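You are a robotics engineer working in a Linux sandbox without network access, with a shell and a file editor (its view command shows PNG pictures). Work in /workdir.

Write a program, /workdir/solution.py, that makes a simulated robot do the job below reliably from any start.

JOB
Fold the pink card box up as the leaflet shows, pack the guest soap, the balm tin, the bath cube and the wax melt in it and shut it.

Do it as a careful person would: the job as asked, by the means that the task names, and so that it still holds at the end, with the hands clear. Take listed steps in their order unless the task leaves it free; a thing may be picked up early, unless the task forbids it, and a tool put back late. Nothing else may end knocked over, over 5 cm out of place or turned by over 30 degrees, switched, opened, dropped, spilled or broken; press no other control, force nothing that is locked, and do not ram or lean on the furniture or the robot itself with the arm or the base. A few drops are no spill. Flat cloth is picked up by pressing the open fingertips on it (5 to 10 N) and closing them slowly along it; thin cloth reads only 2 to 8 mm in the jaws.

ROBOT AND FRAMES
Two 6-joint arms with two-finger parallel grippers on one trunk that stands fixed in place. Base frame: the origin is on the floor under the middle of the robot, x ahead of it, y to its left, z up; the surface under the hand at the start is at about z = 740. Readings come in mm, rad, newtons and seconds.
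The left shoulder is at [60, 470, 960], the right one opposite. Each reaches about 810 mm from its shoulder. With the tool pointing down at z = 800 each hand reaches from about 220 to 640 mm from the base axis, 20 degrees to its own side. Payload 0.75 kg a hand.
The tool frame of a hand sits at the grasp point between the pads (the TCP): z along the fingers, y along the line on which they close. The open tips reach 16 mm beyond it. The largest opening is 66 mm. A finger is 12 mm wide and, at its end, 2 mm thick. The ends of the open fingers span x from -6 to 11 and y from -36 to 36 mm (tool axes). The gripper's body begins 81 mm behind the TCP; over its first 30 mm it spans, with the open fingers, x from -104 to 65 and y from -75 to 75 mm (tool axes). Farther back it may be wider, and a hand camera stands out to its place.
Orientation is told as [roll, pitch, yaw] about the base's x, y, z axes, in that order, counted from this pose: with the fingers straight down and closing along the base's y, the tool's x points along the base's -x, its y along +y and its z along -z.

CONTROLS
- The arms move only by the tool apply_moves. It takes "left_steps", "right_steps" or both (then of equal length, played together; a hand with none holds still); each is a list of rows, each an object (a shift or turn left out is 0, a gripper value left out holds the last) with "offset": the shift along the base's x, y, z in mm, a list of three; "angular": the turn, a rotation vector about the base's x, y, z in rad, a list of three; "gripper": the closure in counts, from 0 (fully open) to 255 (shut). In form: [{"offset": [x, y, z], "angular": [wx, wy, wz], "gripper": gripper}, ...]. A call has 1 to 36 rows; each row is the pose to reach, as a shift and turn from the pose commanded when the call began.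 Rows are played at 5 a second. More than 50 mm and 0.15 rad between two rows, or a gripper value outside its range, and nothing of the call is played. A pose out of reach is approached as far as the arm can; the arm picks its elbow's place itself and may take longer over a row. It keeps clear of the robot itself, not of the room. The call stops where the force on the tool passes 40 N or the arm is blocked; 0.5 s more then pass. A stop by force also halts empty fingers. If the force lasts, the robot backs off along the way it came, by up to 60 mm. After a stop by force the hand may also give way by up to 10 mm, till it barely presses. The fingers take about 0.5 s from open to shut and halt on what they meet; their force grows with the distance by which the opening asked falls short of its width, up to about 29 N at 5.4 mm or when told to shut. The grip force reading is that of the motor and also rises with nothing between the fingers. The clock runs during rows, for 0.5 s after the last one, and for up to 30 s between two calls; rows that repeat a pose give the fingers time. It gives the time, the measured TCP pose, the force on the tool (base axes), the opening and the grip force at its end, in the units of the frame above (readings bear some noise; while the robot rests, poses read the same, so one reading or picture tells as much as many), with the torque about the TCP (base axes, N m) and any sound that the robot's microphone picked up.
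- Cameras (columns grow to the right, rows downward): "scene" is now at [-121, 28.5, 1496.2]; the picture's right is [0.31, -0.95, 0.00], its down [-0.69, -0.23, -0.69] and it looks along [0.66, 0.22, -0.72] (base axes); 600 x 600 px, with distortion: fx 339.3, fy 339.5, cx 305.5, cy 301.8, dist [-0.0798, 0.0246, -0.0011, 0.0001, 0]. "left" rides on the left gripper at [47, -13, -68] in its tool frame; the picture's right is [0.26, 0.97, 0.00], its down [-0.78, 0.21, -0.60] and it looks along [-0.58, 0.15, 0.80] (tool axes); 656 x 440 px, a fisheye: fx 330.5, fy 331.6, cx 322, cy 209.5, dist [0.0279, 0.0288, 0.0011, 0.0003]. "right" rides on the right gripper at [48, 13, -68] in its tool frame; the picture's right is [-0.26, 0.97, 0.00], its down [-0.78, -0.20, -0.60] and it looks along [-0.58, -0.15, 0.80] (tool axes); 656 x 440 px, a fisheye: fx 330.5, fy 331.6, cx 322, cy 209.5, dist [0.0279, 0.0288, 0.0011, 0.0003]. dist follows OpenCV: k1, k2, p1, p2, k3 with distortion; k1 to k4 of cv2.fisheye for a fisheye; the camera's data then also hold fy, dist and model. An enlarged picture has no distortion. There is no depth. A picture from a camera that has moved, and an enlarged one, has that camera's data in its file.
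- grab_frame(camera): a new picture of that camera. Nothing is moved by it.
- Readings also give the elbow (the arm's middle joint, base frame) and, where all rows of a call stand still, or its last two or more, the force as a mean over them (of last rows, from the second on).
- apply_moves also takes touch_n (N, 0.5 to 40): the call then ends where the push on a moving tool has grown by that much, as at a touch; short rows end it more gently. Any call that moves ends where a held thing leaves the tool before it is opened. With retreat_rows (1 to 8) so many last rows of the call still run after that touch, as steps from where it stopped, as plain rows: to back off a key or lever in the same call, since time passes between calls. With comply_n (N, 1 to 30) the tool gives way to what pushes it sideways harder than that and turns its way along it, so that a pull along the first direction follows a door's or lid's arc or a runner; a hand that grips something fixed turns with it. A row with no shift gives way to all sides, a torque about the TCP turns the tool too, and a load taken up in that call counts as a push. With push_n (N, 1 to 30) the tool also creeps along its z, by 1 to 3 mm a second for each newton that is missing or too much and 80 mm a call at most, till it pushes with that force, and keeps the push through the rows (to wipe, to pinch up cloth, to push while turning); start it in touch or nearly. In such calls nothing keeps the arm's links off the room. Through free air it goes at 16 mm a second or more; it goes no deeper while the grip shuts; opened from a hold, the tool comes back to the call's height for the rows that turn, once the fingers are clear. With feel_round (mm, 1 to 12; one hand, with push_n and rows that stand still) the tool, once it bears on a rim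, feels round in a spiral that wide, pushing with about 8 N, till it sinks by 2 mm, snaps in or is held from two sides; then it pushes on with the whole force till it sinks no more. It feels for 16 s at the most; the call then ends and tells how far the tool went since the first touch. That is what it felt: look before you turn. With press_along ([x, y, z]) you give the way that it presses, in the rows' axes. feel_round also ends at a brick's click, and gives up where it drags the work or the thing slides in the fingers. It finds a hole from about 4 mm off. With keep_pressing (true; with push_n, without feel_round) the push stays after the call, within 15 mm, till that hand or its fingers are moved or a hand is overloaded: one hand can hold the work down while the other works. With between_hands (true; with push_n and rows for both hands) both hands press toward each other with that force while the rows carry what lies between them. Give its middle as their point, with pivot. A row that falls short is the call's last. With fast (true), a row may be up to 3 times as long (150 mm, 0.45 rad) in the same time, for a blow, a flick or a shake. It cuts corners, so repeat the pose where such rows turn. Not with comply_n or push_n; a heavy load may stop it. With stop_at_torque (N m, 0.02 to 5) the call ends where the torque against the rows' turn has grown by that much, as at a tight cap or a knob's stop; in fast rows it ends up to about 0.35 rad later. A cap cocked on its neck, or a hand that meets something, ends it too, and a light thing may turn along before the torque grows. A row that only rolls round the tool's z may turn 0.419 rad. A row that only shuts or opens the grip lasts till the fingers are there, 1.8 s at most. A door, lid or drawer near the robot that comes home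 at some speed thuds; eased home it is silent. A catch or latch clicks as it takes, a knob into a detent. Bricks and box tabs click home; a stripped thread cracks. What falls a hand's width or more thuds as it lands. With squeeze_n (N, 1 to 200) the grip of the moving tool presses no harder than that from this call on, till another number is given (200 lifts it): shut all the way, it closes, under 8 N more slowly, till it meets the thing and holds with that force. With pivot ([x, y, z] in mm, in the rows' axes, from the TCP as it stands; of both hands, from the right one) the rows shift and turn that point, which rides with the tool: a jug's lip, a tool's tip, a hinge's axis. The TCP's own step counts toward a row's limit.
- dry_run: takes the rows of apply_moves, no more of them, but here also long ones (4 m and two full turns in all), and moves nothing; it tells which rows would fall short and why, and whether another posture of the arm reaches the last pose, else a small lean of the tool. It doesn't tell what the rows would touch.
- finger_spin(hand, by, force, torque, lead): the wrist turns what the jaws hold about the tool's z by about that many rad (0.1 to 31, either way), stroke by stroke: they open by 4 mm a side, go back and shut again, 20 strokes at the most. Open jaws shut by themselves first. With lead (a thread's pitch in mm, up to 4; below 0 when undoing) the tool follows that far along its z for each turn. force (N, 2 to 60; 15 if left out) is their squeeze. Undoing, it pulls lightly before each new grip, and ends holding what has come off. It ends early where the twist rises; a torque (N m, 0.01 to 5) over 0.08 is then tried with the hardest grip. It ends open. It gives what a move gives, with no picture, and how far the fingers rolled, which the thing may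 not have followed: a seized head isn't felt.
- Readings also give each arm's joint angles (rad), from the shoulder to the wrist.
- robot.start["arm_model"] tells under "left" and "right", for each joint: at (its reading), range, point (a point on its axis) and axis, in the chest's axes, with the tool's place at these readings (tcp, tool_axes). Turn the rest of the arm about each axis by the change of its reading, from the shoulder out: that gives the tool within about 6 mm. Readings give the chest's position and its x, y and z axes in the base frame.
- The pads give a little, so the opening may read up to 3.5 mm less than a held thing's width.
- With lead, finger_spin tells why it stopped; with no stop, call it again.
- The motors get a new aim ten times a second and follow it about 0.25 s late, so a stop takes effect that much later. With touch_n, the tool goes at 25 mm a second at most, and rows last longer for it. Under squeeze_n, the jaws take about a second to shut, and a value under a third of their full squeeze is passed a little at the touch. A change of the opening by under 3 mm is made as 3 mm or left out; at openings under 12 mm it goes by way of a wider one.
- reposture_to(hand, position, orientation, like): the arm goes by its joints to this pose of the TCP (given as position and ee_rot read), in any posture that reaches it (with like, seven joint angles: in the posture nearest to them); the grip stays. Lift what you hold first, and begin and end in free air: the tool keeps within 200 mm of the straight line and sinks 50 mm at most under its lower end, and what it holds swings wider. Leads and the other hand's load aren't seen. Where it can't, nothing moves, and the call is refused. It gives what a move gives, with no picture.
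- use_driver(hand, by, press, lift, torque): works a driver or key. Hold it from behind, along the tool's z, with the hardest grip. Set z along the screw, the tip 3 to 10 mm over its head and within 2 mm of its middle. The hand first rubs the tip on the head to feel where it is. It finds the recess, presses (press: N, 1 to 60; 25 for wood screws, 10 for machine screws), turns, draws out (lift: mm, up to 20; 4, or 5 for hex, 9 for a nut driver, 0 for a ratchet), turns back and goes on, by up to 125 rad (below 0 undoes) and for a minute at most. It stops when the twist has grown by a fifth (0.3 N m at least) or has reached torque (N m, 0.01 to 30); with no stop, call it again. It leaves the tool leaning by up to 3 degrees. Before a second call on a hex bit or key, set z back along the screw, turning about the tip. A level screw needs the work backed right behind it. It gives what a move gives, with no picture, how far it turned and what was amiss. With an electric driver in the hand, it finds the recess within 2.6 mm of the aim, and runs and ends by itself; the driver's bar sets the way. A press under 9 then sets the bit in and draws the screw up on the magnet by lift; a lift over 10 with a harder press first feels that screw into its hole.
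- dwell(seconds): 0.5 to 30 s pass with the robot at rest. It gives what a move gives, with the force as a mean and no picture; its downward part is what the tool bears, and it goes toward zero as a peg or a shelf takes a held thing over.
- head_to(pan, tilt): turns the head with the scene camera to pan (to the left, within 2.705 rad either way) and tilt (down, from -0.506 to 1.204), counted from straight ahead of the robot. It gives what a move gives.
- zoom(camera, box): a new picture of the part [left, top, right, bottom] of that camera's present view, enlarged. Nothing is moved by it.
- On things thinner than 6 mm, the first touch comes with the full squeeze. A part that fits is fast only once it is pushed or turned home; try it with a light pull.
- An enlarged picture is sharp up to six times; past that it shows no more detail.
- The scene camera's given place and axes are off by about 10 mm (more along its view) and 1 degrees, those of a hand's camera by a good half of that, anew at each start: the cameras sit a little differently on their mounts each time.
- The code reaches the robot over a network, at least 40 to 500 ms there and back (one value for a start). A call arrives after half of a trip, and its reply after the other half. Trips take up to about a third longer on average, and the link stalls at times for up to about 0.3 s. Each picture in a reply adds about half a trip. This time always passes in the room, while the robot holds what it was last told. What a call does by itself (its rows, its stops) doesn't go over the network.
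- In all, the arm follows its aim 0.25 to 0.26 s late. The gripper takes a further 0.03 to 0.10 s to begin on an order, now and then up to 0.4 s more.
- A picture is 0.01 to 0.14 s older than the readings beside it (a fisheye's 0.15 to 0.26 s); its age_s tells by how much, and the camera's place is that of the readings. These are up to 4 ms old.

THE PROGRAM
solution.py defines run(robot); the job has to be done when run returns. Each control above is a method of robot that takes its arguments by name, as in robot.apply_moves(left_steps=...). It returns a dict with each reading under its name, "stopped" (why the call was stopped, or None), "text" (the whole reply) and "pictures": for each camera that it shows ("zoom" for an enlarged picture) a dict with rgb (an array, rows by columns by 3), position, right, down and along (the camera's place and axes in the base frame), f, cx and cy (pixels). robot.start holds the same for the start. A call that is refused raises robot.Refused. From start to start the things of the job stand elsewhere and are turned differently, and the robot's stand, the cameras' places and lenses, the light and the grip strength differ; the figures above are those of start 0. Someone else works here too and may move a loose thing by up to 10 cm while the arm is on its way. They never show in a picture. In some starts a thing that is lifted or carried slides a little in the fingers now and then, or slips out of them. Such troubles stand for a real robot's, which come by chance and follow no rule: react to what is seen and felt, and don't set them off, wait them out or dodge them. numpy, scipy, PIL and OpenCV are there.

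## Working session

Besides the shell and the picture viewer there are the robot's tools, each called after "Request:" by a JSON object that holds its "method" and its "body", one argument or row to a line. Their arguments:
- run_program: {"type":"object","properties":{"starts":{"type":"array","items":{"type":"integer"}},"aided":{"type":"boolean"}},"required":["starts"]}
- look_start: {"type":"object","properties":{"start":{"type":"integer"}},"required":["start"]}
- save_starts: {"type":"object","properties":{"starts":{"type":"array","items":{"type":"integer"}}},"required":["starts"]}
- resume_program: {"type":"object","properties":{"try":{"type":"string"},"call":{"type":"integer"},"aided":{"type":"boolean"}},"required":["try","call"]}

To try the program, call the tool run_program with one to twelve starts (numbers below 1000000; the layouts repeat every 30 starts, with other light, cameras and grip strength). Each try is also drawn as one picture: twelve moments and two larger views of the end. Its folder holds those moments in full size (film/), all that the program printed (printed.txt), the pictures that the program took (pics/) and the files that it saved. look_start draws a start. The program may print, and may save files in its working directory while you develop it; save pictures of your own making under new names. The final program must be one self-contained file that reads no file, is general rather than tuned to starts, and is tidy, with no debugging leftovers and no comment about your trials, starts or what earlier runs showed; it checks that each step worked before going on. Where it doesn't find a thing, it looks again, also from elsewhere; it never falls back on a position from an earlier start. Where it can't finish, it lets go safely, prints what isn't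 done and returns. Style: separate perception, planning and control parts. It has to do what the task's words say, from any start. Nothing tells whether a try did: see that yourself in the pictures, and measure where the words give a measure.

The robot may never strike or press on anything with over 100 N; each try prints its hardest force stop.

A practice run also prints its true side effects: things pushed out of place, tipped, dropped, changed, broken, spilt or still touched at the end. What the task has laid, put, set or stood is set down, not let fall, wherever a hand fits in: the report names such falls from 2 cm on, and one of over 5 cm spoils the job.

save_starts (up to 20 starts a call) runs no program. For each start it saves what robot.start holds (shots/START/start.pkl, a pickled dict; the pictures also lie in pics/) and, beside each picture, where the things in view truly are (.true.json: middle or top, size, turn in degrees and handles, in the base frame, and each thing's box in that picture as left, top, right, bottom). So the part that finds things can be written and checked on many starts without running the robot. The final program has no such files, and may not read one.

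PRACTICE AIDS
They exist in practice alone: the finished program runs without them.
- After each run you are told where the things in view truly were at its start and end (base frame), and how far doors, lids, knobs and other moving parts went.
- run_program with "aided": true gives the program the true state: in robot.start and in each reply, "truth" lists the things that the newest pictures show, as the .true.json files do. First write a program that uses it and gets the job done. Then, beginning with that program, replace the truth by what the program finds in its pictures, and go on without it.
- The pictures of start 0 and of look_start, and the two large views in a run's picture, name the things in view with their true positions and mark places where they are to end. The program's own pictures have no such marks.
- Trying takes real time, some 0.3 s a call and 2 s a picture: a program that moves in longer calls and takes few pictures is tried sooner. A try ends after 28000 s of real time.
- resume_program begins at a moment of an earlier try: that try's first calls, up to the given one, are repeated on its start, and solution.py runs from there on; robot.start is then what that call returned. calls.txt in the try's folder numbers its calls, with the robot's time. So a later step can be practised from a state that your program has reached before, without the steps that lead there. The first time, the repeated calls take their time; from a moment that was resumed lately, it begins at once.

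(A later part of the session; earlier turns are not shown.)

```bash
cd /workdir; cat job.py
```

```text
from vision import *
from plan import *
from core import Motion
'## Control: moves on the carton'
class Hands:
    """Moves that most steps of the job are made of."""
    def __init__(s,robot):
        s.motion=Motion(robot); s.move=s.motion.move; s.arms=s.motion.arms; s.plan=Planner(s.arms); s.eyes=Eyes(robot,s.arms)
        s.carton=Carton((420,-60),0); s.holding=set()
    def look(s,expected=None):
        """Finds the carton anew; the creases that are named have just been moved to about these angles."""
        s.carton=s.eyes.track(s.carton.bent(expected or {}),expected or {})
        return s.carton
    def inspect(s,hand,expected):
        """Looks at the crease that is named first, again with the hand out of the way if that hides it."""
        s.look(expected)
        if s.eyes.tracker.doubt[next(iter(expected))]>6: s.park(hand); s.look(expected)
    def travel(s,**goals):
        """Through free air, over the top of the carton, to these poses."""
        s.holding-=set(goals)
        lifts={hand:s.plan.route(hand,goal,s.carton,goals.get(OTHER[hand]) or s.arms[OTHER[hand]].goal()) for hand,goal in goals.items()}
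        rising={hand:[shifted(s.arms[hand].goal(),lifts[hand][0]*UP)] for hand in goals if lifts[hand][0]}
        sinking={hand:[goal] for hand,goal in goals.items() if lifts[hand][1]}
        if rising: s.move(**rising,step=45)
        s.motion.go(**{hand:shifted(goal,lifts[hand][1]*UP) for hand,goal in goals.items()})
        if sinking: s.move(**sinking)
    def park(s,*hands):
        away=[hand for hand in hands if np.linalg.norm(s.arms[hand].goal()[0]-PARKED[hand][0])>40]
        if away: s.travel(**{hand:(*PARKED[hand],s.arms[hand].opening) for hand in away})
    def hold_floor(s,hand,places,force,avoid=()):
        """The fingertips keep the base down till the hand is moved again."""
        if hand in s.holding: return
        before=s.carton; pose=s.plan.press(hand,[before.at('base',[*place,0]) for place in places],[before.surface(),*avoid])
        s.travel(**{hand:shifted(pose,25*UP)}); s.move(**{hand:[pose,pose]},force={hand:[0*UP,-force*UP]},step=12)
        s.holding.add(hand)
        if not s.look().is_near(before,10,5): raise Setback('the carton has moved')
    def make_sure_of_grip(s,hand,thickness=5):
        """Jaws halt at their first touch, so they are shut again till only card is between them."""
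        arm=s.arms[hand]; pose=arm.goal()
        for _ in range(3):
            if arm.width>thickness: s.move(**{hand:[opened(pose,arm.width+3),pose]},wait=1)
        log('    grip',hand,arm.width,'lag %.1f'%arm.lag())
        if not 1<arm.width<thickness+4: raise Setback('the jaws missed the card')
    def pinch(s,hand,pose,opening,thickness=5):
        s.travel(**{hand:backed(pose,45,opening)}); s.move(**{hand:[opened(pose,opening),opened(pose,opening),pose]},step=15,wait=2)
        s.make_sure_of_grip(hand,thickness)
    def let_go(s,hand):
        pose=opened(s.arms[hand].goal(),s.arms[hand].width+20); s.holding.discard(hand)
        s.move(**{hand:[pose,pose,backed(pose,45)]},step=20,squeeze=200)
    def carry(s,goal,step,force=None,**poses):
        """The carton goes along with the hands."""
        stops=[s.carton.toward(goal,t) for t in shares(4)]
        s.move(**{hand:[carried(pose,s.carton,stop) for stop in stops] for hand,pose in poses.items()},step=step,force=force,wait=1)
        s.carton=stops[-1]
    def seesaw(s):
        """The right hand presses the raised lid down, which lifts the rest; gives its poses on the way back."""
        carton=s.carton; spot=on_panel('lid',122); low=s.plan.press('right',[carton.bent({'lid':0,'back wall':0}).at('lid',spot)])
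        high=touching(carton.at('lid',spot)+HALF_CARD*UP,low[1])
        s.travel(right=shifted(high,15*UP)); s.move(right=[high,low],step=8,wait=1)
        if s.look({'base':9,'lid':11,'back wall':-2}).angles['base']<4: raise Setback('the blank did not rise')
        return [between(low,shifted(high,10*UP),t) for t in shares(8)]
    def take_edge(s,hand,fork,lowering):
        """The jaws close on the lifted edge while the other hand lowers the blank."""
        path=fork.approach(s.carton); s.carton=s.carton.tilted(0); shut=fork.pose(fork.bent(s.carton,fork.start))
        s.travel(**{hand:path[0]}); s.move(**{hand:path[1:]},step=12)
        s.move(**{hand:[between(path[-1],shut,t) for t in shares(len(lowering))],OTHER[hand]:lowering},wait=1)
        s.make_sure_of_grip(hand)
    def get_clear(s):
        """Both hands let go of the card, back off and leave the view free."""
        for hand in HANDS:
            for action in (s.let_go,s.park):
                try: action(hand)
                except Setback: pass
'## The job, step by step'
class Unfinished(Exception):
    """A step could not be done."""
class Job(Hands):
    def achieve(s,what,step,measure,wanted,least,tries=3):
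        """Repeats a step till the measure is as wanted; the job cannot go on with less than the least."""
        for _ in range(tries):
            if measure()>=wanted: return
            try: step()
            except Setback as setback: log('  !! SETBACK',setback); s.start_afresh()
        if measure()<least: raise Unfinished(what)
    def start_afresh(s):
        s.get_clear()
        try:
            if s.eyes.room: s.look(s.carton.angles)
        except Setback: raise Unfinished('finding the carton again') from None
    def bend(s,names,step,wanted,least,tries=3):
        s.achieve('folding the '+' and '.join(names),step,lambda:sum(s.carton.angles_of(names)),wanted,least,tries)
    def bring_to(s,goal,step):
        def miss(): return np.linalg.norm(s.carton.place-goal.place)+3*abs(wrap(s.carton.yaw-goal.yaw))
        s.achieve('moving the carton into reach',partial(step,goal),lambda:-miss(),-15,-35,tries=6)
    def survey(s):
        """Finds the blank and the room, and learns the errors of the arms and cameras from the blank's outline."""
        s.park(*HANDS); s.carton,rough_room=s.eyes.first_look(); s.plan.obstacles=rough_room.obstacles; sightings=[]
        for hand in HANDS:
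            seen=[]
            for pose in s.plan.tour(hand,s.carton):
                if len(seen)<6: s.travel(**{hand:pose}); seen+=s.eyes.sight(hand,s.carton)
            s.park(hand); sightings+=seen
        s.carton=s.eyes.settle(sightings,s.carton); s.plan.obstacles=s.eyes.room.obstacles
    def slide_blank(s,goal):
        """Two fingertips drag the flat blank."""
        blank=s.carton; goal=blank.toward(goal,48/max(40,abs(wrap(goal.yaw-blank.yaw)))); poses={}
        for hand,places in (('left',[(60,160),(0,110)]),('right',[(0,-305),(60,-270),(70,-200)])):
            spots=[spot for spot in blank.at('base',[(*place,0) for place in places]) if spot[0]>s.eyes.room.edge+15]
            poses[hand]=s.plan.press(hand,spots,then=lambda pose:[carried(pose,blank,goal)])
        s.travel(**{hand:shifted(pose,25*UP) for hand,pose in poses.items()})
        s.move(**{hand:[pose,pose] for hand,pose in poses.items()},force=dict.fromkeys(HANDS,[0*UP,-4*UP]),step=12)
        s.carry(goal,10,{hand:2.5*unit(carried(pose,blank,goal)[0]-pose[0])-4*UP for hand,pose in poses.items()},**poses)
        s.move(**{hand:[shifted(s.arms[hand].goal(),40*UP)] for hand in HANDS}); s.look()
    def raise_lid(s):
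        """A lid that stands off the table is the handle by which the rest of the blank is lifted."""
        s.hold_floor('left',[(-30,-60),(-30,-40)],20)
        rest=s.carton.angles['lid']; path,loads,out,down=scoop_stroke(s.carton)
        s.travel(right=shifted(path[0],20*UP+out)); s.move(right=[shifted(path[0],out)],force={'right':down},step=8)
        s.move(right=path[:1],force={'right':loads[0]+down},step=4); s.move(right=path[1:],force={'right':loads[1:]},step=45,wait=2)
        s.move(right=path[-2:4:-1],force={'right':loads[0]},step=25); s.move(right=[shifted(path[5],30*unit(out))])
        s.look({'lid':min(rest+13,24),'back wall':s.carton.angles['back wall']})
    def turn_side(s,hand,fork):
        s.move(**{hand:fork.arc(s.carton,fork.start,108)},step=15,wait=1); s.move(**{hand:fork.arc(s.carton,108,56)},step=20)
        s.look({fork.name:56,'lid':20,'base':0}); s.carton=s.carton.tilted(0)
    def raise_sides(s):
        """The left hand folds the far side and lifts the blank by it, so that the right hand gets under the near one."""
        s.park('left'); raised=s.carton.bent({'far side':56}).tilted(22)
        if s.carton.angles['far side']<35:
            lowering=s.seesaw(); far=s.plan.fork('left',s.carton,'far side',[60],(45,52,58),108,[raised])
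            s.take_edge('left',far,lowering); s.park('right'); s.turn_side('left',far)
        else:
            far=s.plan.fork('left',s.carton,'far side',[60],[56],56,[raised]); s.pinch('left',far.pose(s.carton),40)
        level=s.carton.bent({'far side':56})
        s.move(left=[far.pose(level.tilted(22*t)) for t in shares(3)],step=20,wait=1)
        s.carton=level.tilted(s.look({'base':22,'lid':20}).angles['base']); near=s.plan.fork('right',s.carton,'near side',(25,45),(45,52,58),108)
        s.take_edge('right',near,[far.pose(level.tilted(22-22*t)) for t in shares(8)])
        s.let_go('left'); s.park('left'); s.turn_side('right',near); s.let_go('right'); s.look({'near side':53})
    def hold_for_front(s,force=18):
        s.hold_floor('right',[(0,-55),(0,-45)],force,[s.carton.at('base',box_points((-150,150),(0,100),(100,200)))])
    def press_side(s,name):
        s.hold_for_front(); path,loads=s.plan.side(s.carton,name)
        s.travel(left=path[0]); s.move(left=path[1:],force={'left':loads},step=12); s.motion.insist('left',path[-1],loads[-1],28)
        back=path[-2:len(path)//3:-1]; s.move(left=back+[shifted(back[-1],45*UP)],step=20)
        s.inspect('left',{name:90,**{ear:-38 for ear in PANELS if PANELS[ear][0]==name}})
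    def swing_ear(s,hand,name,last):
        path=s.plan.ear(hand,s.carton,name,last); s.pinch(hand,path[0],30)
        s.move(**{hand:path[1:]+path[-1:]+path[-2:-7:-1]},step=15); s.let_go(hand); s.inspect(hand,{name:0.52*last})
    def fold_front_ear(s,name):
        s.hold_for_front(); s.swing_ear('left',name,150)
    def crease_front(s):
        """Breaks the three creases of the front, so that it can be rolled."""
        s.park('left'); lowering=s.seesaw(); keys=[(16,18,18),(10,14,82),(62,8,28),(32,4,38)]
        fork=s.plan.fork('left',s.carton,'inner wall',[0],[52],100,[s.carton.tilted(0).bent_to(FRONT,key) for key in keys[1:3]])
        s.take_edge('left',fork,lowering); s.carton=s.carton.bent_to(FRONT,keys[0]).bent({'lid':18,'back wall':0})
        s.hold_floor('right',[(0,-45)],25,[s.carton.at('base',box_points((-100,100),(-10,100),(110,300)))])
        for first,last in zip(keys,keys[1:]):
            s.move(left=[fork.pose(s.carton.bent_to(FRONT,state)) for state in through([first,last],12)],step=15,wait=1)
        s.let_go('left'); s.look(dict(zip(FRONT,(26,26,14))))
    def clicks(s): return s.motion.heard.count('click')
    def roll_front(s):
        """Rolls the inner wall over the ears and closes the jaws on the double wall."""
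        s.hold_for_front(); path,loads=s.plan.roll(s.carton); arm=s.arms['left']; s.motion.heard=''
        s.travel(left=path[0]); s.move(left=path[1:-4],force={'left':loads[:-4]},step=12)
        s.move(left=path[-4:-2],force={'left':loads[-4:-2]},step=6,wait=1)
        s.move(left=path[-2:],right=[s.arms['right'].goal()],force={'left':loads[-2:],'right':-10*UP},step=6,wait=2)
        for _ in range(4):
            s.move(left=[opened(path[-1],arm.width+3),opened(path[-1],0)],force={'left':loads[-1]},wait=2)
            if arm.width<10.5: break
        log('    width',arm.width); s.press_wall_home(shifted(path[-1],1.5*s.carton.axes[:,1],0))
    def lock_front(s):
        pose=s.plan.wall_grip(s.carton,s.carton); s.pinch('left',pose,40,thickness=11); s.press_wall_home(pose)
    def press_wall_home(s,pose):
        """With a light grip, so that the inner wall can slide down till its tabs click into their slots."""
        arm=s.arms['left']
        for push in (22,26,26):
            s.move(left=[pose],force={'left':-8*UP},wait=1,squeeze=9); s.move(left=[shifted(pose,-3*UP)],force={'left':-push*UP},wait=3)
            log('    width',arm.width,s.motion.heard)
            if s.clicks()>1: break
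            s.move(left=[opened(pose,arm.width+3),pose],wait=2,squeeze=200)
        s.move(left=[opened(pose,40),opened(pose,40),shifted(pose,60*UP,40)],squeeze=200)
        s.carton=s.carton.bent({name:90 for name in PANELS if 'side' in name or 'front ear' in name})
        if sum(s.look(dict(zip(FRONT,LOCKED))).angles_of(FRONT))>235: s.carton=s.carton.bent_to(FRONT,LOCKED)
    def move_box(s,goal):
        """The left hand takes the box by its front wall, sets it at the goal and keeps hold of it."""
        if 'left' not in s.holding:
            s.park('right'); s.pinch('left',s.plan.wall_grip(s.carton,goal),40,thickness=11); s.holding.add('left')
        s.carry(goal,20,left=s.arms['left'].goal()); s.move(left=[s.arms['left'].goal()],force={'left':-10*UP}); s.look()
    def fold_back_ear(s,name):
        if 'left' not in s.holding: s.move_box(s.carton)
        s.swing_ear('right',name,162)
    def hold_for_back(s):
        s.hold_floor('left',[(0,-45),(0,-35)],20,[s.carton.bent_to(BACK,(75,17)).surface(['lid'])])
    def raise_back(s,with_flap):
        s.hold_for_back(); (ready,shut,*path),loads=s.plan.pull(s.carton,with_flap)
        s.travel(right=shifted(ready,-45*s.carton.frame('flap')[0][:,1])); s.move(right=[ready],step=15)
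        s.move(right=[between(ready,shut,t) for t in shares(6)],wait=1); s.make_sure_of_grip('right')
        s.move(right=path,force={'right':loads},step=25); s.let_go('right')
        s.look(dict(zip(BACK,(27,25,50 if with_flap else s.carton.angles['flap']))))
    def fold_wing(s,name,whole):
        if s.carton.angles[name]<35 and sum(s.carton.angles_of(BACK[:2]))<35: s.raise_back(False)
        s.hold_for_back(); path,loads=s.plan.wing(s.carton,name,whole); s.pinch('right',path[0],44)
        s.move(right=path[1:],force={'right':loads},step=15); s.let_go('right')
        s.inspect('right',{name:88,'back wall':3,'lid':6} if whole else {name:56,'lid':s.carton.angles['lid']})
    def packed(s):
        """The treats that lie on the floor of the box."""
        return [name for name,(foot,_) in s.eyes.treats.items() if (np.abs(s.carton.local('base',foot)[:2])<(80,62)).all()]
    def transfer(s,name):
        arm=s.arms['left']; treats=s.eyes.treats; pick,put=s.plan.transfer(s.carton,name,treats)
        s.travel(left=shifted(pick,45*UP)); foot=treats[name][0]; s.eyes.check_treat(name)
        if np.linalg.norm(treats[name][0]-foot)>8: raise Setback(f'the {name} has moved')
        pick=shifted(pick,treats[name][0]-foot); width=put[2]-10
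        s.move(left=[shifted(pick,30*UP),pick],step=14); s.move(left=[opened(pick,0)],wait=4,squeeze=16); log('    held',name,arm.width)
        if abs(arm.width-width+1)>5: raise Setback(f'the jaws missed the {name}')
        s.move(left=[shifted(pick,75*UP,0)],step=35); s.motion.go(left=shifted(put,75*UP,0))
        s.move(left=[shifted(put,12*UP,0)],step=25); s.move(left=[shifted(put,-UP,0)],step=5); log('    put',arm.width,arm.lag())
        s.move(left=[put,put,put,shifted(put,70*UP)],squeeze=200)
        treats[name]=s.carton.at('base',[*SLOTS[name],HALF_CARD]),s.carton.yaw
    def pack(s):
        """Treats that have come to lie in another one's slot are set right first."""
        s.park(*HANDS); s.eyes.find_treats(s.look()); inside=s.packed(); outside=[name for name in s.eyes.treats if name not in inside]
        for name in inside:
            place=s.carton.local('base',s.eyes.treats[name][0])[:2]
            if any(np.linalg.norm(place-SLOTS[other])<50 for other in outside): s.transfer(name)
        for name in outside: s.transfer(name)
        s.park('left'); s.eyes.find_treats(s.look())
    def shut(s):
        """The right hand swings the lid over and then backs the box, while the left hand tucks the flap in."""
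        carton=s.carton; ahead=carton.axes[:,1]; holding,way=s.plan.tuck(carton); (first,*path),loads=s.plan.swing(carton)
        s.travel(left=shifted(holding,25*UP),right=backed(first,115)); s.move(left=[holding],right=[backed(first,50)],step=15)
        s.move(left=[holding],right=[first],force={'left':-18*UP},step=20)
        s.move(left=[holding],right=path,force={'left':[-18*UP-(load@ahead)*ahead for load in loads],'right':loads},step=15)
        carton=s.look({'back wall':89,'lid':63}); (touch,*tuck),(weight,*loads)=tuck_stroke(carton,*way); out=shifted(holding,50*ahead+8*UP)
        s.move(left=[out,shifted(out,15*ahead+75*UP),shifted(touch,25*UP)],right=path[-1:],force={'right':ahead-5*UP},step=25)
        s.move(left=[touch],force={'left':weight},step=9)
        behind=pushing(carton.bent({'back wall':88}),'back wall',on_panel('back wall',38),path[-1][1])
        s.move(right=[shifted(path[-1],10*UP-10*ahead),shifted(behind,45*UP-25*ahead),shifted(behind,-15*ahead),behind],step=20)
        for pose,load in zip(tuck,loads):
            s.move(left=[pose],right=[behind],force={'left':load,'right':max(4,-load@ahead)*ahead},step=6,wait=1); spy(s)
        s.move(right=[shifted(behind,20*UP-30*ahead)],step=15); s.move(left=[shifted(tuck[-1],60*UP)],step=15)
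        s.carton=carton.bent_to(BACK,(88,92,88)); s.park(*HANDS); s.look({'back wall':88,'lid':92})
    def steps(s):
        yield lambda:s.achieve('finding the blank',s.survey,lambda:bool(s.eyes.room),True,True)
        yield lambda:s.bring_to(front_station(s.eyes.room),s.slide_blank)
        yield lambda:s.bend(['lid'],s.raise_lid,20,16,tries=7)
        yield lambda:s.bend(['near side'],s.raise_sides,40,30)
        for end in ('near','far'): yield lambda:s.bend([end+' side'],partial(s.press_side,end+' side'),84,78)
        for end in ('near','far'): yield lambda:s.bend([end+' front ear'],partial(s.fold_front_ear,end+' front ear'),66,55)
        yield lambda:s.bend(FRONT,s.crease_front,45,35)
        yield lambda:(s.bend(FRONT,s.roll_front,235,235),s.achieve('locking the front wall',s.lock_front,s.clicks,2,0,tries=2))
        yield lambda:s.bring_to(back_station(s.eyes.room),s.move_box)
        for end in ('near','far'): yield lambda:s.bend([end+' back ear'],partial(s.fold_back_ear,end+' back ear'),77,70)
        yield lambda:(s.let_go('left'),s.park('right'))
        yield lambda:s.bend(BACK[:2],partial(s.raise_back,False),40,35)
        yield lambda:s.bend(['far wing'],partial(s.fold_wing,'far wing',False),42,35)
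        for end in ('near','far'): yield lambda:s.bend([end+' wing'],partial(s.fold_wing,end+' wing',True),81,75)
        yield lambda:s.bend(BACK,partial(s.raise_back,True),80,65)
        yield lambda:s.achieve('packing the treats',s.pack,lambda:len(s.packed()),4,4,tries=7)
        yield lambda:s.bend(BACK[:2],s.shut,173,170)
def run(robot):
    job=Job(robot)
    try:
        for step in job.steps(): step()
    except (Unfinished,Setback,robot.Refused) as trouble:
        job.get_clear(); print(f'Not done: {trouble}, and all that comes after it.')
def spy(s): pass
```

```bash
cd /workdir; cat geo.py carton.py core.py
```

```text
from functools import partial
from itertools import product
import cv2
import numpy as np
from scipy.ndimage import gaussian_filter1d,map_coordinates
from scipy.optimize import least_squares
from scipy.spatial import cKDTree
'## Geometry: mm, N and, except for joints and rotation vectors, degrees'
'# A pose of a hand is (position, axes, opening).'
UP=np.array([0.,0.,1.])
DOWNWARD=np.diag([-1.,1.,-1.])
HANDS=('left','right')
OTHER={'left':'right','right':'left'}
OPEN=66.
TIP=16.
TABLE=740.
class Setback(Exception):
    """A step did not go as planned."""
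def sin(degrees): return np.sin(np.radians(degrees))
def cos(degrees): return np.cos(np.radians(degrees))
def tan(degrees): return np.tan(np.radians(degrees))
def wrap(degrees): return (degrees+180)%360-180
def unit(vector): return np.asarray(vector,float)/np.linalg.norm(vector)
def cross(a,b): return np.array([a[1]*b[2]-a[2]*b[1],a[2]*b[0]-a[0]*b[2],a[0]*b[1]-a[1]*b[0]])
def turn(vector): return cv2.Rodrigues(np.asarray(vector,float))[0]
def spin(degrees,axis=UP): return turn(np.radians(degrees)*np.asarray(axis))
def turn_vector(R):
    vector=0.5*np.array([R[2,1]-R[1,2],R[0,2]-R[2,0],R[1,0]-R[0,1]]); sine=np.linalg.norm(vector)
    angle=np.arctan2(sine,0.5*(np.trace(R)-1))
    if angle>3: return cv2.Rodrigues(R)[0].ravel()
    return vector*(angle/sine) if sine>1e-12 else vector
def tool(pointing,closing):
    """Tool axes from the way the fingers point and, roughly, the line on which they close."""
    z=unit(pointing); y=unit(closing-z*np.dot(closing,z))
    return np.array([cross(y,z),y,z]).T
def shifted(pose,by,opening=None): return pose[0]+by,pose[1],pose[2] if opening is None else opening
def opened(pose,opening): return pose[0],pose[1],min(opening,OPEN)
def backed(pose,distance,opening=None): return shifted(pose,-distance*pose[1][:,2],opening)
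def between(first,last,share):
    return first[0]+(last[0]-first[0])*share,turn(turn_vector(last[1]@first[1].T)*share)@first[1],first[2]+(last[2]-first[2])*share
def shares(count): return np.arange(1,count+1)/count
def through(keys,step):
    """States on the way from the first key through the others, at most a step apart."""
    keys=np.array(keys,float)
    return [a+(b-a)*t for a,b in zip(keys,keys[1:]) for t in shares(int(np.abs(b-a).max()/step)+1)]
def sweep(first,last,step=12): return np.linspace(first,last,int(abs(last-first)/step)+2)
def rectangle(length,width): return np.array([(1,1),(-1,1),(-1,-1),(1,-1)])*(length/2,width/2)
def box_points(x,y,z,gap=14):
    grid=np.stack(np.meshgrid(*[sweep(*span,gap) for span in (x,y,z)],indexing='ij'),-1)
    shell=np.ones(grid.shape[:3],bool); shell[1:-1,1:-1,1:-1]=False
    return grid[shell]
_log=None
def log(*a):
    global _log
    if _log is None: _log=open('log.txt','w'); np.set_printoptions(suppress=True,precision=1,linewidth=200)
    print(*a,file=_log,flush=True)
from geo import *
'## The things of the job'
"# The carton's frame lies in the middle of its base: x toward the far side, y toward the front wall."
HALF_CARD=1.4
def mirrored(points): return [(-x,y) for x,y in points[::-1]]
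def symmetric(points): return points+mirrored(points)
def panels():
    """Each panel's parent, a point of its crease, the way out from the crease and its outline, all in the flat blank."""
    table={'base':(None,(0,-132.6),(0,1),symmetric([(96.5,-81.5),(96.5,81.5)])),
     'front wall':('base',(0,81.5),(0,1),symmetric([(97.5,81.5),(97.5,132.5)])),
     'wall top':('front wall',(0,132.5),(0,1),symmetric([(94,132.5),(93.7,139.5)])),
     'inner wall':('wall top',(0,139.5),(0,1),symmetric([(93.7,139.5),(92,188.3),(71,188.3),(69,191.2),(37,191.2),(35,188.3)])),
     'back wall':('base',(0,-81.5),(0,-1),symmetric([(96.5,-132.6),(96.5,-81.5)])),
     'lid':('back wall',(0,-132.6),(0,-1),symmetric([(92,-285.7),(92,-132.6)])),
     'flap':('lid',(0,-285.7),(0,-1),symmetric([(76.5,-327.6),(87,-285.7)]))}
    for end,sign,flip in (('far',1,list),('near',-1,mirrored)):
        side=end+' side'
        table[side]=('base',(96.5*sign,0),(sign,0),flip([(96.5,-78.2),(147.7,-78.2),(147.7,78.2),(96.5,78.2)]))
        table[end+' front ear']=(side,(123*sign,78.2),(0,1),flip([(99.5,78.2),(146,78.2),(146,118.5),(136.5,138),(99.5,138)]))
        table[end+' back ear']=(side,(123*sign,-78.2),(0,-1),flip([(99.5,-136),(136,-136),(146,-116),(146,-78.2),(99.5,-78.2)]))
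        table[end+' wing']=('lid',(92*sign,-224),(sign,0),flip([(92,-278),(135.5,-262),(135.5,-186),(123,-163),(112,-149),(102,-141.5),(92,-139)]))
    return table
PANELS=panels()
FRONT=('front wall','wall top','inner wall')
LOCKED=(90,80,100)
BACK=('back wall','lid','flap')
TRAY=(300,130)
TRAY_FLOOR=746.
TREATS={'guest soap':(60,40,22),'balm tin':(42,42,19),'bath cube':(38,38,24),'wax melt':(50,36,18)}
def on_panel(name,out,along=0):
    """A place on a panel, measured from its crease."""
    _,point,way,_=PANELS[name]
    return [point[0]+out*way[0]-along*way[1],point[1]+out*way[1]+along*way[0],0]
def top_of(name):
    length,width,_=TREATS[name]
    if name=='balm tin': return np.array([(cos(a),sin(a)) for a in range(0,360,20)])*width/2
    return rectangle(length,width)
class Carton:
    """Where the carton lies and how far each crease is bent.

    The base's own angle lifts the front about the lid's crease."""
    def __init__(s,place,yaw,angles=None):
        s.place=np.array(place[:2],float); s.yaw=yaw; s.angles=angles or dict.fromkeys(PANELS,0.)
        s.frames={None:(spin(yaw),np.array([*s.place,TABLE+HALF_CARD]))}
        s.axes,s.centre=s.frame('base')
    def moved(s,place,yaw): return Carton(place,yaw,s.angles)
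    def bent(s,angles): return Carton(s.place,s.yaw,{**s.angles,**angles})
    def bent_to(s,names,angles): return s.bent(dict(zip(names,angles)))
    def tilted(s,angle): return s.bent({'base':angle})
    def angles_of(s,names): return tuple(s.angles[name] for name in names)
    def toward(s,other,share): return s.moved(s.place+share*(other.place-s.place),s.yaw+share*wrap(other.yaw-s.yaw))
    def is_near(s,other,distance,angle): return np.linalg.norm(s.place-other.place)<distance and abs(wrap(s.yaw-other.yaw))<angle
    def frame(s,name):
        """The turn and shift that take a panel from the flat blank to where it is."""
        if name not in s.frames:
            parent,point,out,_=PANELS[name]; R,shift=s.frame(parent)
            point=np.array([*point,0.]); fold=spin(s.angles[name],(out[1],-out[0],0))
            s.frames[name]=R@fold,shift+R@(point-fold@point)
        return s.frames[name]
    def at(s,name,points):
        R,shift=s.frame(name)
        return np.asarray(points,float)@R.T+shift
    def local(s,name,points):
        R,shift=s.frame(name)
        return (points-shift)@R
    def normal(s,name):
        """Out of the panel's inner face."""
        return s.frame(name)[0][:,2]
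    def faces(s,eye):
        """The corners of each panel's face that is turned to the eye."""
        return [s.at(name,[(x,y,side) for x,y in outline]) for name,(*_,outline) in PANELS.items() for side in [np.sign(s.local(name,eye)[2])*HALF_CARD]]
    def distance(s,points):
        """From each point to the nearest panel, taken as a rectangle."""
        nearest=np.inf
        for name,(*_,outline) in PANELS.items():
            local=s.local(name,points); local[...,:2]-=np.clip(local[...,:2],np.min(outline,0),np.max(outline,0))
            nearest=np.minimum(nearest,(local*local).sum(-1))
        return np.sqrt(nearest)-HALF_CARD
    def surface(s,names=tuple(PANELS)[1:]):
        """Points all over these panels."""
        points=[]
        for name in names:
            outline=np.float32(PANELS[name][3]); grid=product(*[sweep(a,b,10) for a,b in zip(outline.min(0),outline.max(0))])
            points.append(s.at(name,[(x,y,0) for x,y in grid if cv2.pointPolygonTest(outline,(float(x),float(y)),True)>-0.1]))
        return np.vstack(points)
from geo import *
'## Control: the arms, their errors and their softness'
JOINTS=[0,1,3,4,5,6]
CHEST=np.array([0,0,960.])
WORK_MIDDLE=np.array([400.,0,800])
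'# For each joint: how far friction makes it trail (rad), its sag under load (rad per N m) and its stiffness (N m per rad).'
TRAIL=np.array([4,10.6,7.6,1.2,1.4,4.8])*1e-3
SAG=np.array([0,2.6,2.7,15,11,0])*1e-3
STIFFNESS=np.array([250,265,227,60,120,20.])
class Chain:
    """The kinematics of an arm as its joints read."""
    def __init__(s,model):
        s.at=np.array(model['at'])[JOINTS]; s.limits=np.array(model['range'])[JOINTS]
        s.points=np.array(model['point'])[JOINTS]+CHEST; s.axes=np.array([unit(axis) for axis in np.array(model['axis'])[JOINTS]])
        s.tcp=np.array(model['tcp'])+CHEST; U,_,V=np.linalg.svd(np.array(model['tool_axes']).T); s.tool_axes=U@V
        tcp,_,points,axes=s.forward(np.zeros(6)); s.sign=np.sign(axes.sum(1)); s.shoulder=points[1]
        upper=points[2]-points[1]; s.upper=np.linalg.norm(upper); s.crook=np.arctan2(upper[0],upper[2])
        s.fore=np.linalg.norm(points[4]-points[2]); s.hand=np.linalg.norm(tcp-points[4])
    def forward(s,q):
        """The tool's position and axes, and each joint's point and axis."""
        R=np.eye(3); shift=np.zeros(3); points=np.empty((6,3)); axes=np.empty((6,3))
        for i in range(6):
            points[i]=R@s.points[i]+shift; axes[i]=R@s.axes[i]
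            R=R@turn(s.axes[i]*(q[i]-s.at[i])); shift=points[i]-R@s.points[i]
        return R@s.tcp+shift,R@s.tool_axes,points,axes
    def inverse(s,position,R):
        """Joint angles with the elbow up and the wrist bent down."""
        wrist=position-s.hand*R[:,2]-s.shoulder
        bend=np.arccos(np.clip((wrist@wrist-s.upper**2-s.fore**2)/(2*s.upper*s.fore),-1,1))
        rise=np.arctan2(np.hypot(*wrist[:2]),wrist[2])-np.arctan2(s.fore*np.sin(bend),s.upper+s.fore*np.cos(bend))
        waist=np.arctan2(wrist[1],wrist[0]); M=turn([0,-rise-bend,0])@turn([0,0,-waist])@R
        return s.sign*[waist,rise-s.crook,bend+s.crook,np.arctan2(M[1,2],M[0,2]),np.arccos(np.clip(M[2,2],-1,1)),np.arctan2(M[2,1],-M[2,0])]
    def room(s,q):
        """How far the joints are from a limit, a straight wrist or a stretched elbow."""
        return min(q[4]-0.15,q[2]-s.crook-0.15,*(s.limits[:,1]-q),*(q-s.limits[:,0]))
    def levers(s,q):
        """Each joint's torque for each newton at the fingertips."""
        position,R,points,axes=s.forward(q)
        return np.cross(axes,position+TIP*R[:,2]-points)*1e-3
    def weight(s,q):
        """Each joint's torque from the weight of the links."""
        _,R,points,axes=s.forward(q); upper,fore=points[2]-points[1],points[4]-points[2]
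        links=[(1,0.8,points[1]+0.69*upper),(2,0.32,points[2]+0.35*fore),(3,0.41,points[2]+0.84*fore),(5,0.715,points[4]+R@[-10,0,96])]
        return np.array([-9.81e-3*sum(mass*cross(axes[i],middle-points[i])[2] for last,mass,middle in links if last>=i) for i in range(6)])
class Arm:
    """One arm, aimed at true poses.

    Its errors are those of the six joints, of the camera's mount and of its base, with turns in hundredths of a rad."""
    def __init__(s,name,start):
        s.name=name; s.chain=Chain(start['arm_model'][name]); s.errors=np.zeros(18); s.update(start)
        s.aim=s.q; s.heading=np.zeros(6); s.lessons=0; s.opening=OPEN; s.sent=(s.read[0]+8*UP,DOWNWARD)
    def update(s,reply):
        roll,pitch,yaw=reply[s.name+'_ee_rot']
        s.read=np.array(reply[s.name+'_position']),turn([0,0,yaw])@turn([0,pitch,0])@turn([roll,0,0])@DOWNWARD
        s.width=reply[s.name+'_width']; rounded=np.array(reply[s.name+'_joint angles'])[JOINTS]; q=s.chain.inverse(*s.read)
        s.q=q if np.abs(q-rounded).max()<0.01 else rounded
    def true_pose(s,q,errors=None):
        errors=s.errors if errors is None else errors
        position,R=s.chain.forward(q+errors[:6]/100)[:2]; base=turn(errors[12:15]/100)
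        return base@(position-WORK_MIDDLE)+WORK_MIDDLE+errors[15:],base@R
    def goal(s): return (*s.true_pose(s.aim),s.opening)
    def lag(s): return np.linalg.norm(s.true_pose(s.q)[0]-s.goal()[0])
    def joints_for(s,pose):
        base=turn(s.errors[12:15]/100).T
        return s.chain.inverse(base@(pose[0]-s.errors[15:]-WORK_MIDDLE)+WORK_MIDDLE,base@pose[1])-s.errors[:6]/100
    def room_at(s,pose): return s.chain.room(s.joints_for(pose))
    def camera(s,picture,q,errors=None):
        """The true axes and position of the camera that took this picture."""
        errors=s.errors if errors is None else errors
        read_position,read_R=s.chain.forward(q)[:2]; position,R=s.true_pose(q,errors)
        axes=read_R.T@np.array([picture[key] for key in ('right','down','along')]).T
        return R@turn(errors[6:9]/100)@axes,position+R@(read_R.T@(picture['position']-read_position)+errors[9:12])
    def command_for(s,q,force):
        """The pose to command so that the joints come to q and the fingertips push with this force."""
        s.heading=np.clip(s.heading+(q-s.aim)/0.002,-1,1); s.aim=q
        return s.chain.forward(q+TRAIL*s.heading-SAG*s.chain.weight(q)+s.chain.levers(q)@force/STIFFNESS)[:2]
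    def force_to_close_in(s):
        """The added force at the fingertips that would take up the present lag."""
        levers=s.chain.levers(s.aim)
        return np.linalg.solve(levers.T@(levers/STIFFNESS[:,None]),levers.T@(s.aim-s.q))
    def learn(s):
        """In free air, what is left of the lag is a bias of the commands."""
        wanted,reached=s.chain.forward(s.aim),s.chain.forward(s.q); s.lessons+=1; gain=max(1/s.lessons,0.15)
        s.sent=s.sent[0]+gain*(reached[0]-wanted[0]),turn(gain*turn_vector(reached[1]@wanted[1].T))@s.sent[1]
    def start_over(s,where_read):
        s.aim=s.q; s.lessons=0; s.sent=s.read if where_read else s.command_for(s.q,np.zeros(3))
def rows_between(first,last,shift,angle):
    turned=np.linalg.norm(turn_vector(last[1]@first[1].T))
    return max(1,int(np.ceil(max(np.linalg.norm(last[0]-first[0])/shift,turned/angle))))
class Motion:
    """Moves both arms; a move that is stopped or out of reach raises a Setback."""
    def __init__(s,robot):
        s.robot=robot; s.arms={hand:Arm(hand,robot.start) for hand in HANDS}; s.heard=''
    def joints(s,hand,pose):
        q=s.arms[hand].joints_for(pose)
        if s.arms[hand].chain.room(q)<-0.04: raise Setback(f'the {hand} hand cannot reach')
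        return q
    def go(s,**goals):
        """Through free air, straight in the joints."""
        ways={hand:s.joints(hand,goal)-s.arms[hand].aim for hand,goal in goals.items()}
        rows=int(max(np.abs(way/[.08,.08,.1,.14,.14,.14]).max() for way in ways.values()))+2
        s.play({hand:[(s.arms[hand].aim+way*t,goals[hand][2],np.zeros(3)) for t in [*shares(rows),1]] for hand,way in ways.items()})
        for hand in goals: s.arms[hand].learn()
    def move(s,step=30,wait=0,force=None,squeeze=None,**paths):
        """Along straight lines through each hand's poses, with one force for a hand or one for each pose."""
        tracks={hand:[] for hand in paths}; last={hand:s.arms[hand].goal() for hand in paths}
        for i in range(max(map(len,paths.values()))):
            poses={hand:path[min(i,len(path)-1)] for hand,path in paths.items()}
            rows=max(rows_between(last[hand],poses[hand],step,0.12) for hand in paths)
            for hand in paths:
                loads=np.reshape((force or {}).get(hand,np.zeros(3)),(-1,3)); before,load=loads[np.clip([i-1,i],0,len(loads)-1)]
                for t in shares(rows):
                    pose=between(last[hand],poses[hand],t); tracks[hand].append((s.joints(hand,pose),pose[2],before+(load-before)*t))
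            last=poses
        s.play({hand:track+track[-1:]*wait for hand,track in tracks.items()},**({'squeeze_n':squeeze} if squeeze else {}))
    def insist(s,hand,pose,load,most):
        """Pushes toward the pose, as much harder as the arm lags."""
        for _ in range(2):
            load=load+0.7*s.arms[hand].force_to_close_in(); load=load*min(1,most/np.linalg.norm(load))
            s.move(**{hand:[pose]},force={hand:load})
    def play(s,tracks,**options):
        """Sends tracks of joint angles, opening and force as rows."""
        rows={hand:[] for hand in tracks}; last={hand:(*s.arms[hand].sent,s.arms[hand].opening) for hand in tracks}
        for states in zip(*tracks.values()):
            poses={hand:(*s.arms[hand].command_for(q,force),opening) for hand,(q,opening,force) in zip(tracks,states)}
            count=max(rows_between(last[hand],poses[hand],49,0.148) for hand in tracks)
            for hand in tracks: rows[hand]+=[between(last[hand],poses[hand],t) for t in shares(count)]
            last=poses
        while any(rows.values()):
            steps={}
            for hand in tracks:
                arm=s.arms[hand]; batch,rows[hand]=rows[hand][:36],rows[hand][36:]
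                steps[hand+'_steps']=[{'offset':(position-arm.sent[0]).tolist(),'angular':turn_vector(R@arm.sent[1].T).tolist(),'gripper':int(round(255*(1-opening/OPEN)))} for position,R,opening in batch]
                arm.sent,arm.opening=batch[-1][:2],batch[-1][2]
            reply=s.robot.apply_moves(**steps,**options); s.heard+=''.join(line for line in reply['text'].split('\n') if line.startswith('heard'))
            for arm in s.arms.values(): arm.update(reply)
            short='out of reach' in reply['text']
            if short or reply['stopped']:
                for hand in tracks: s.arms[hand].start_over(where_read=not short)
                raise Setback(reply['stopped'] or 'a pose was out of reach')
```

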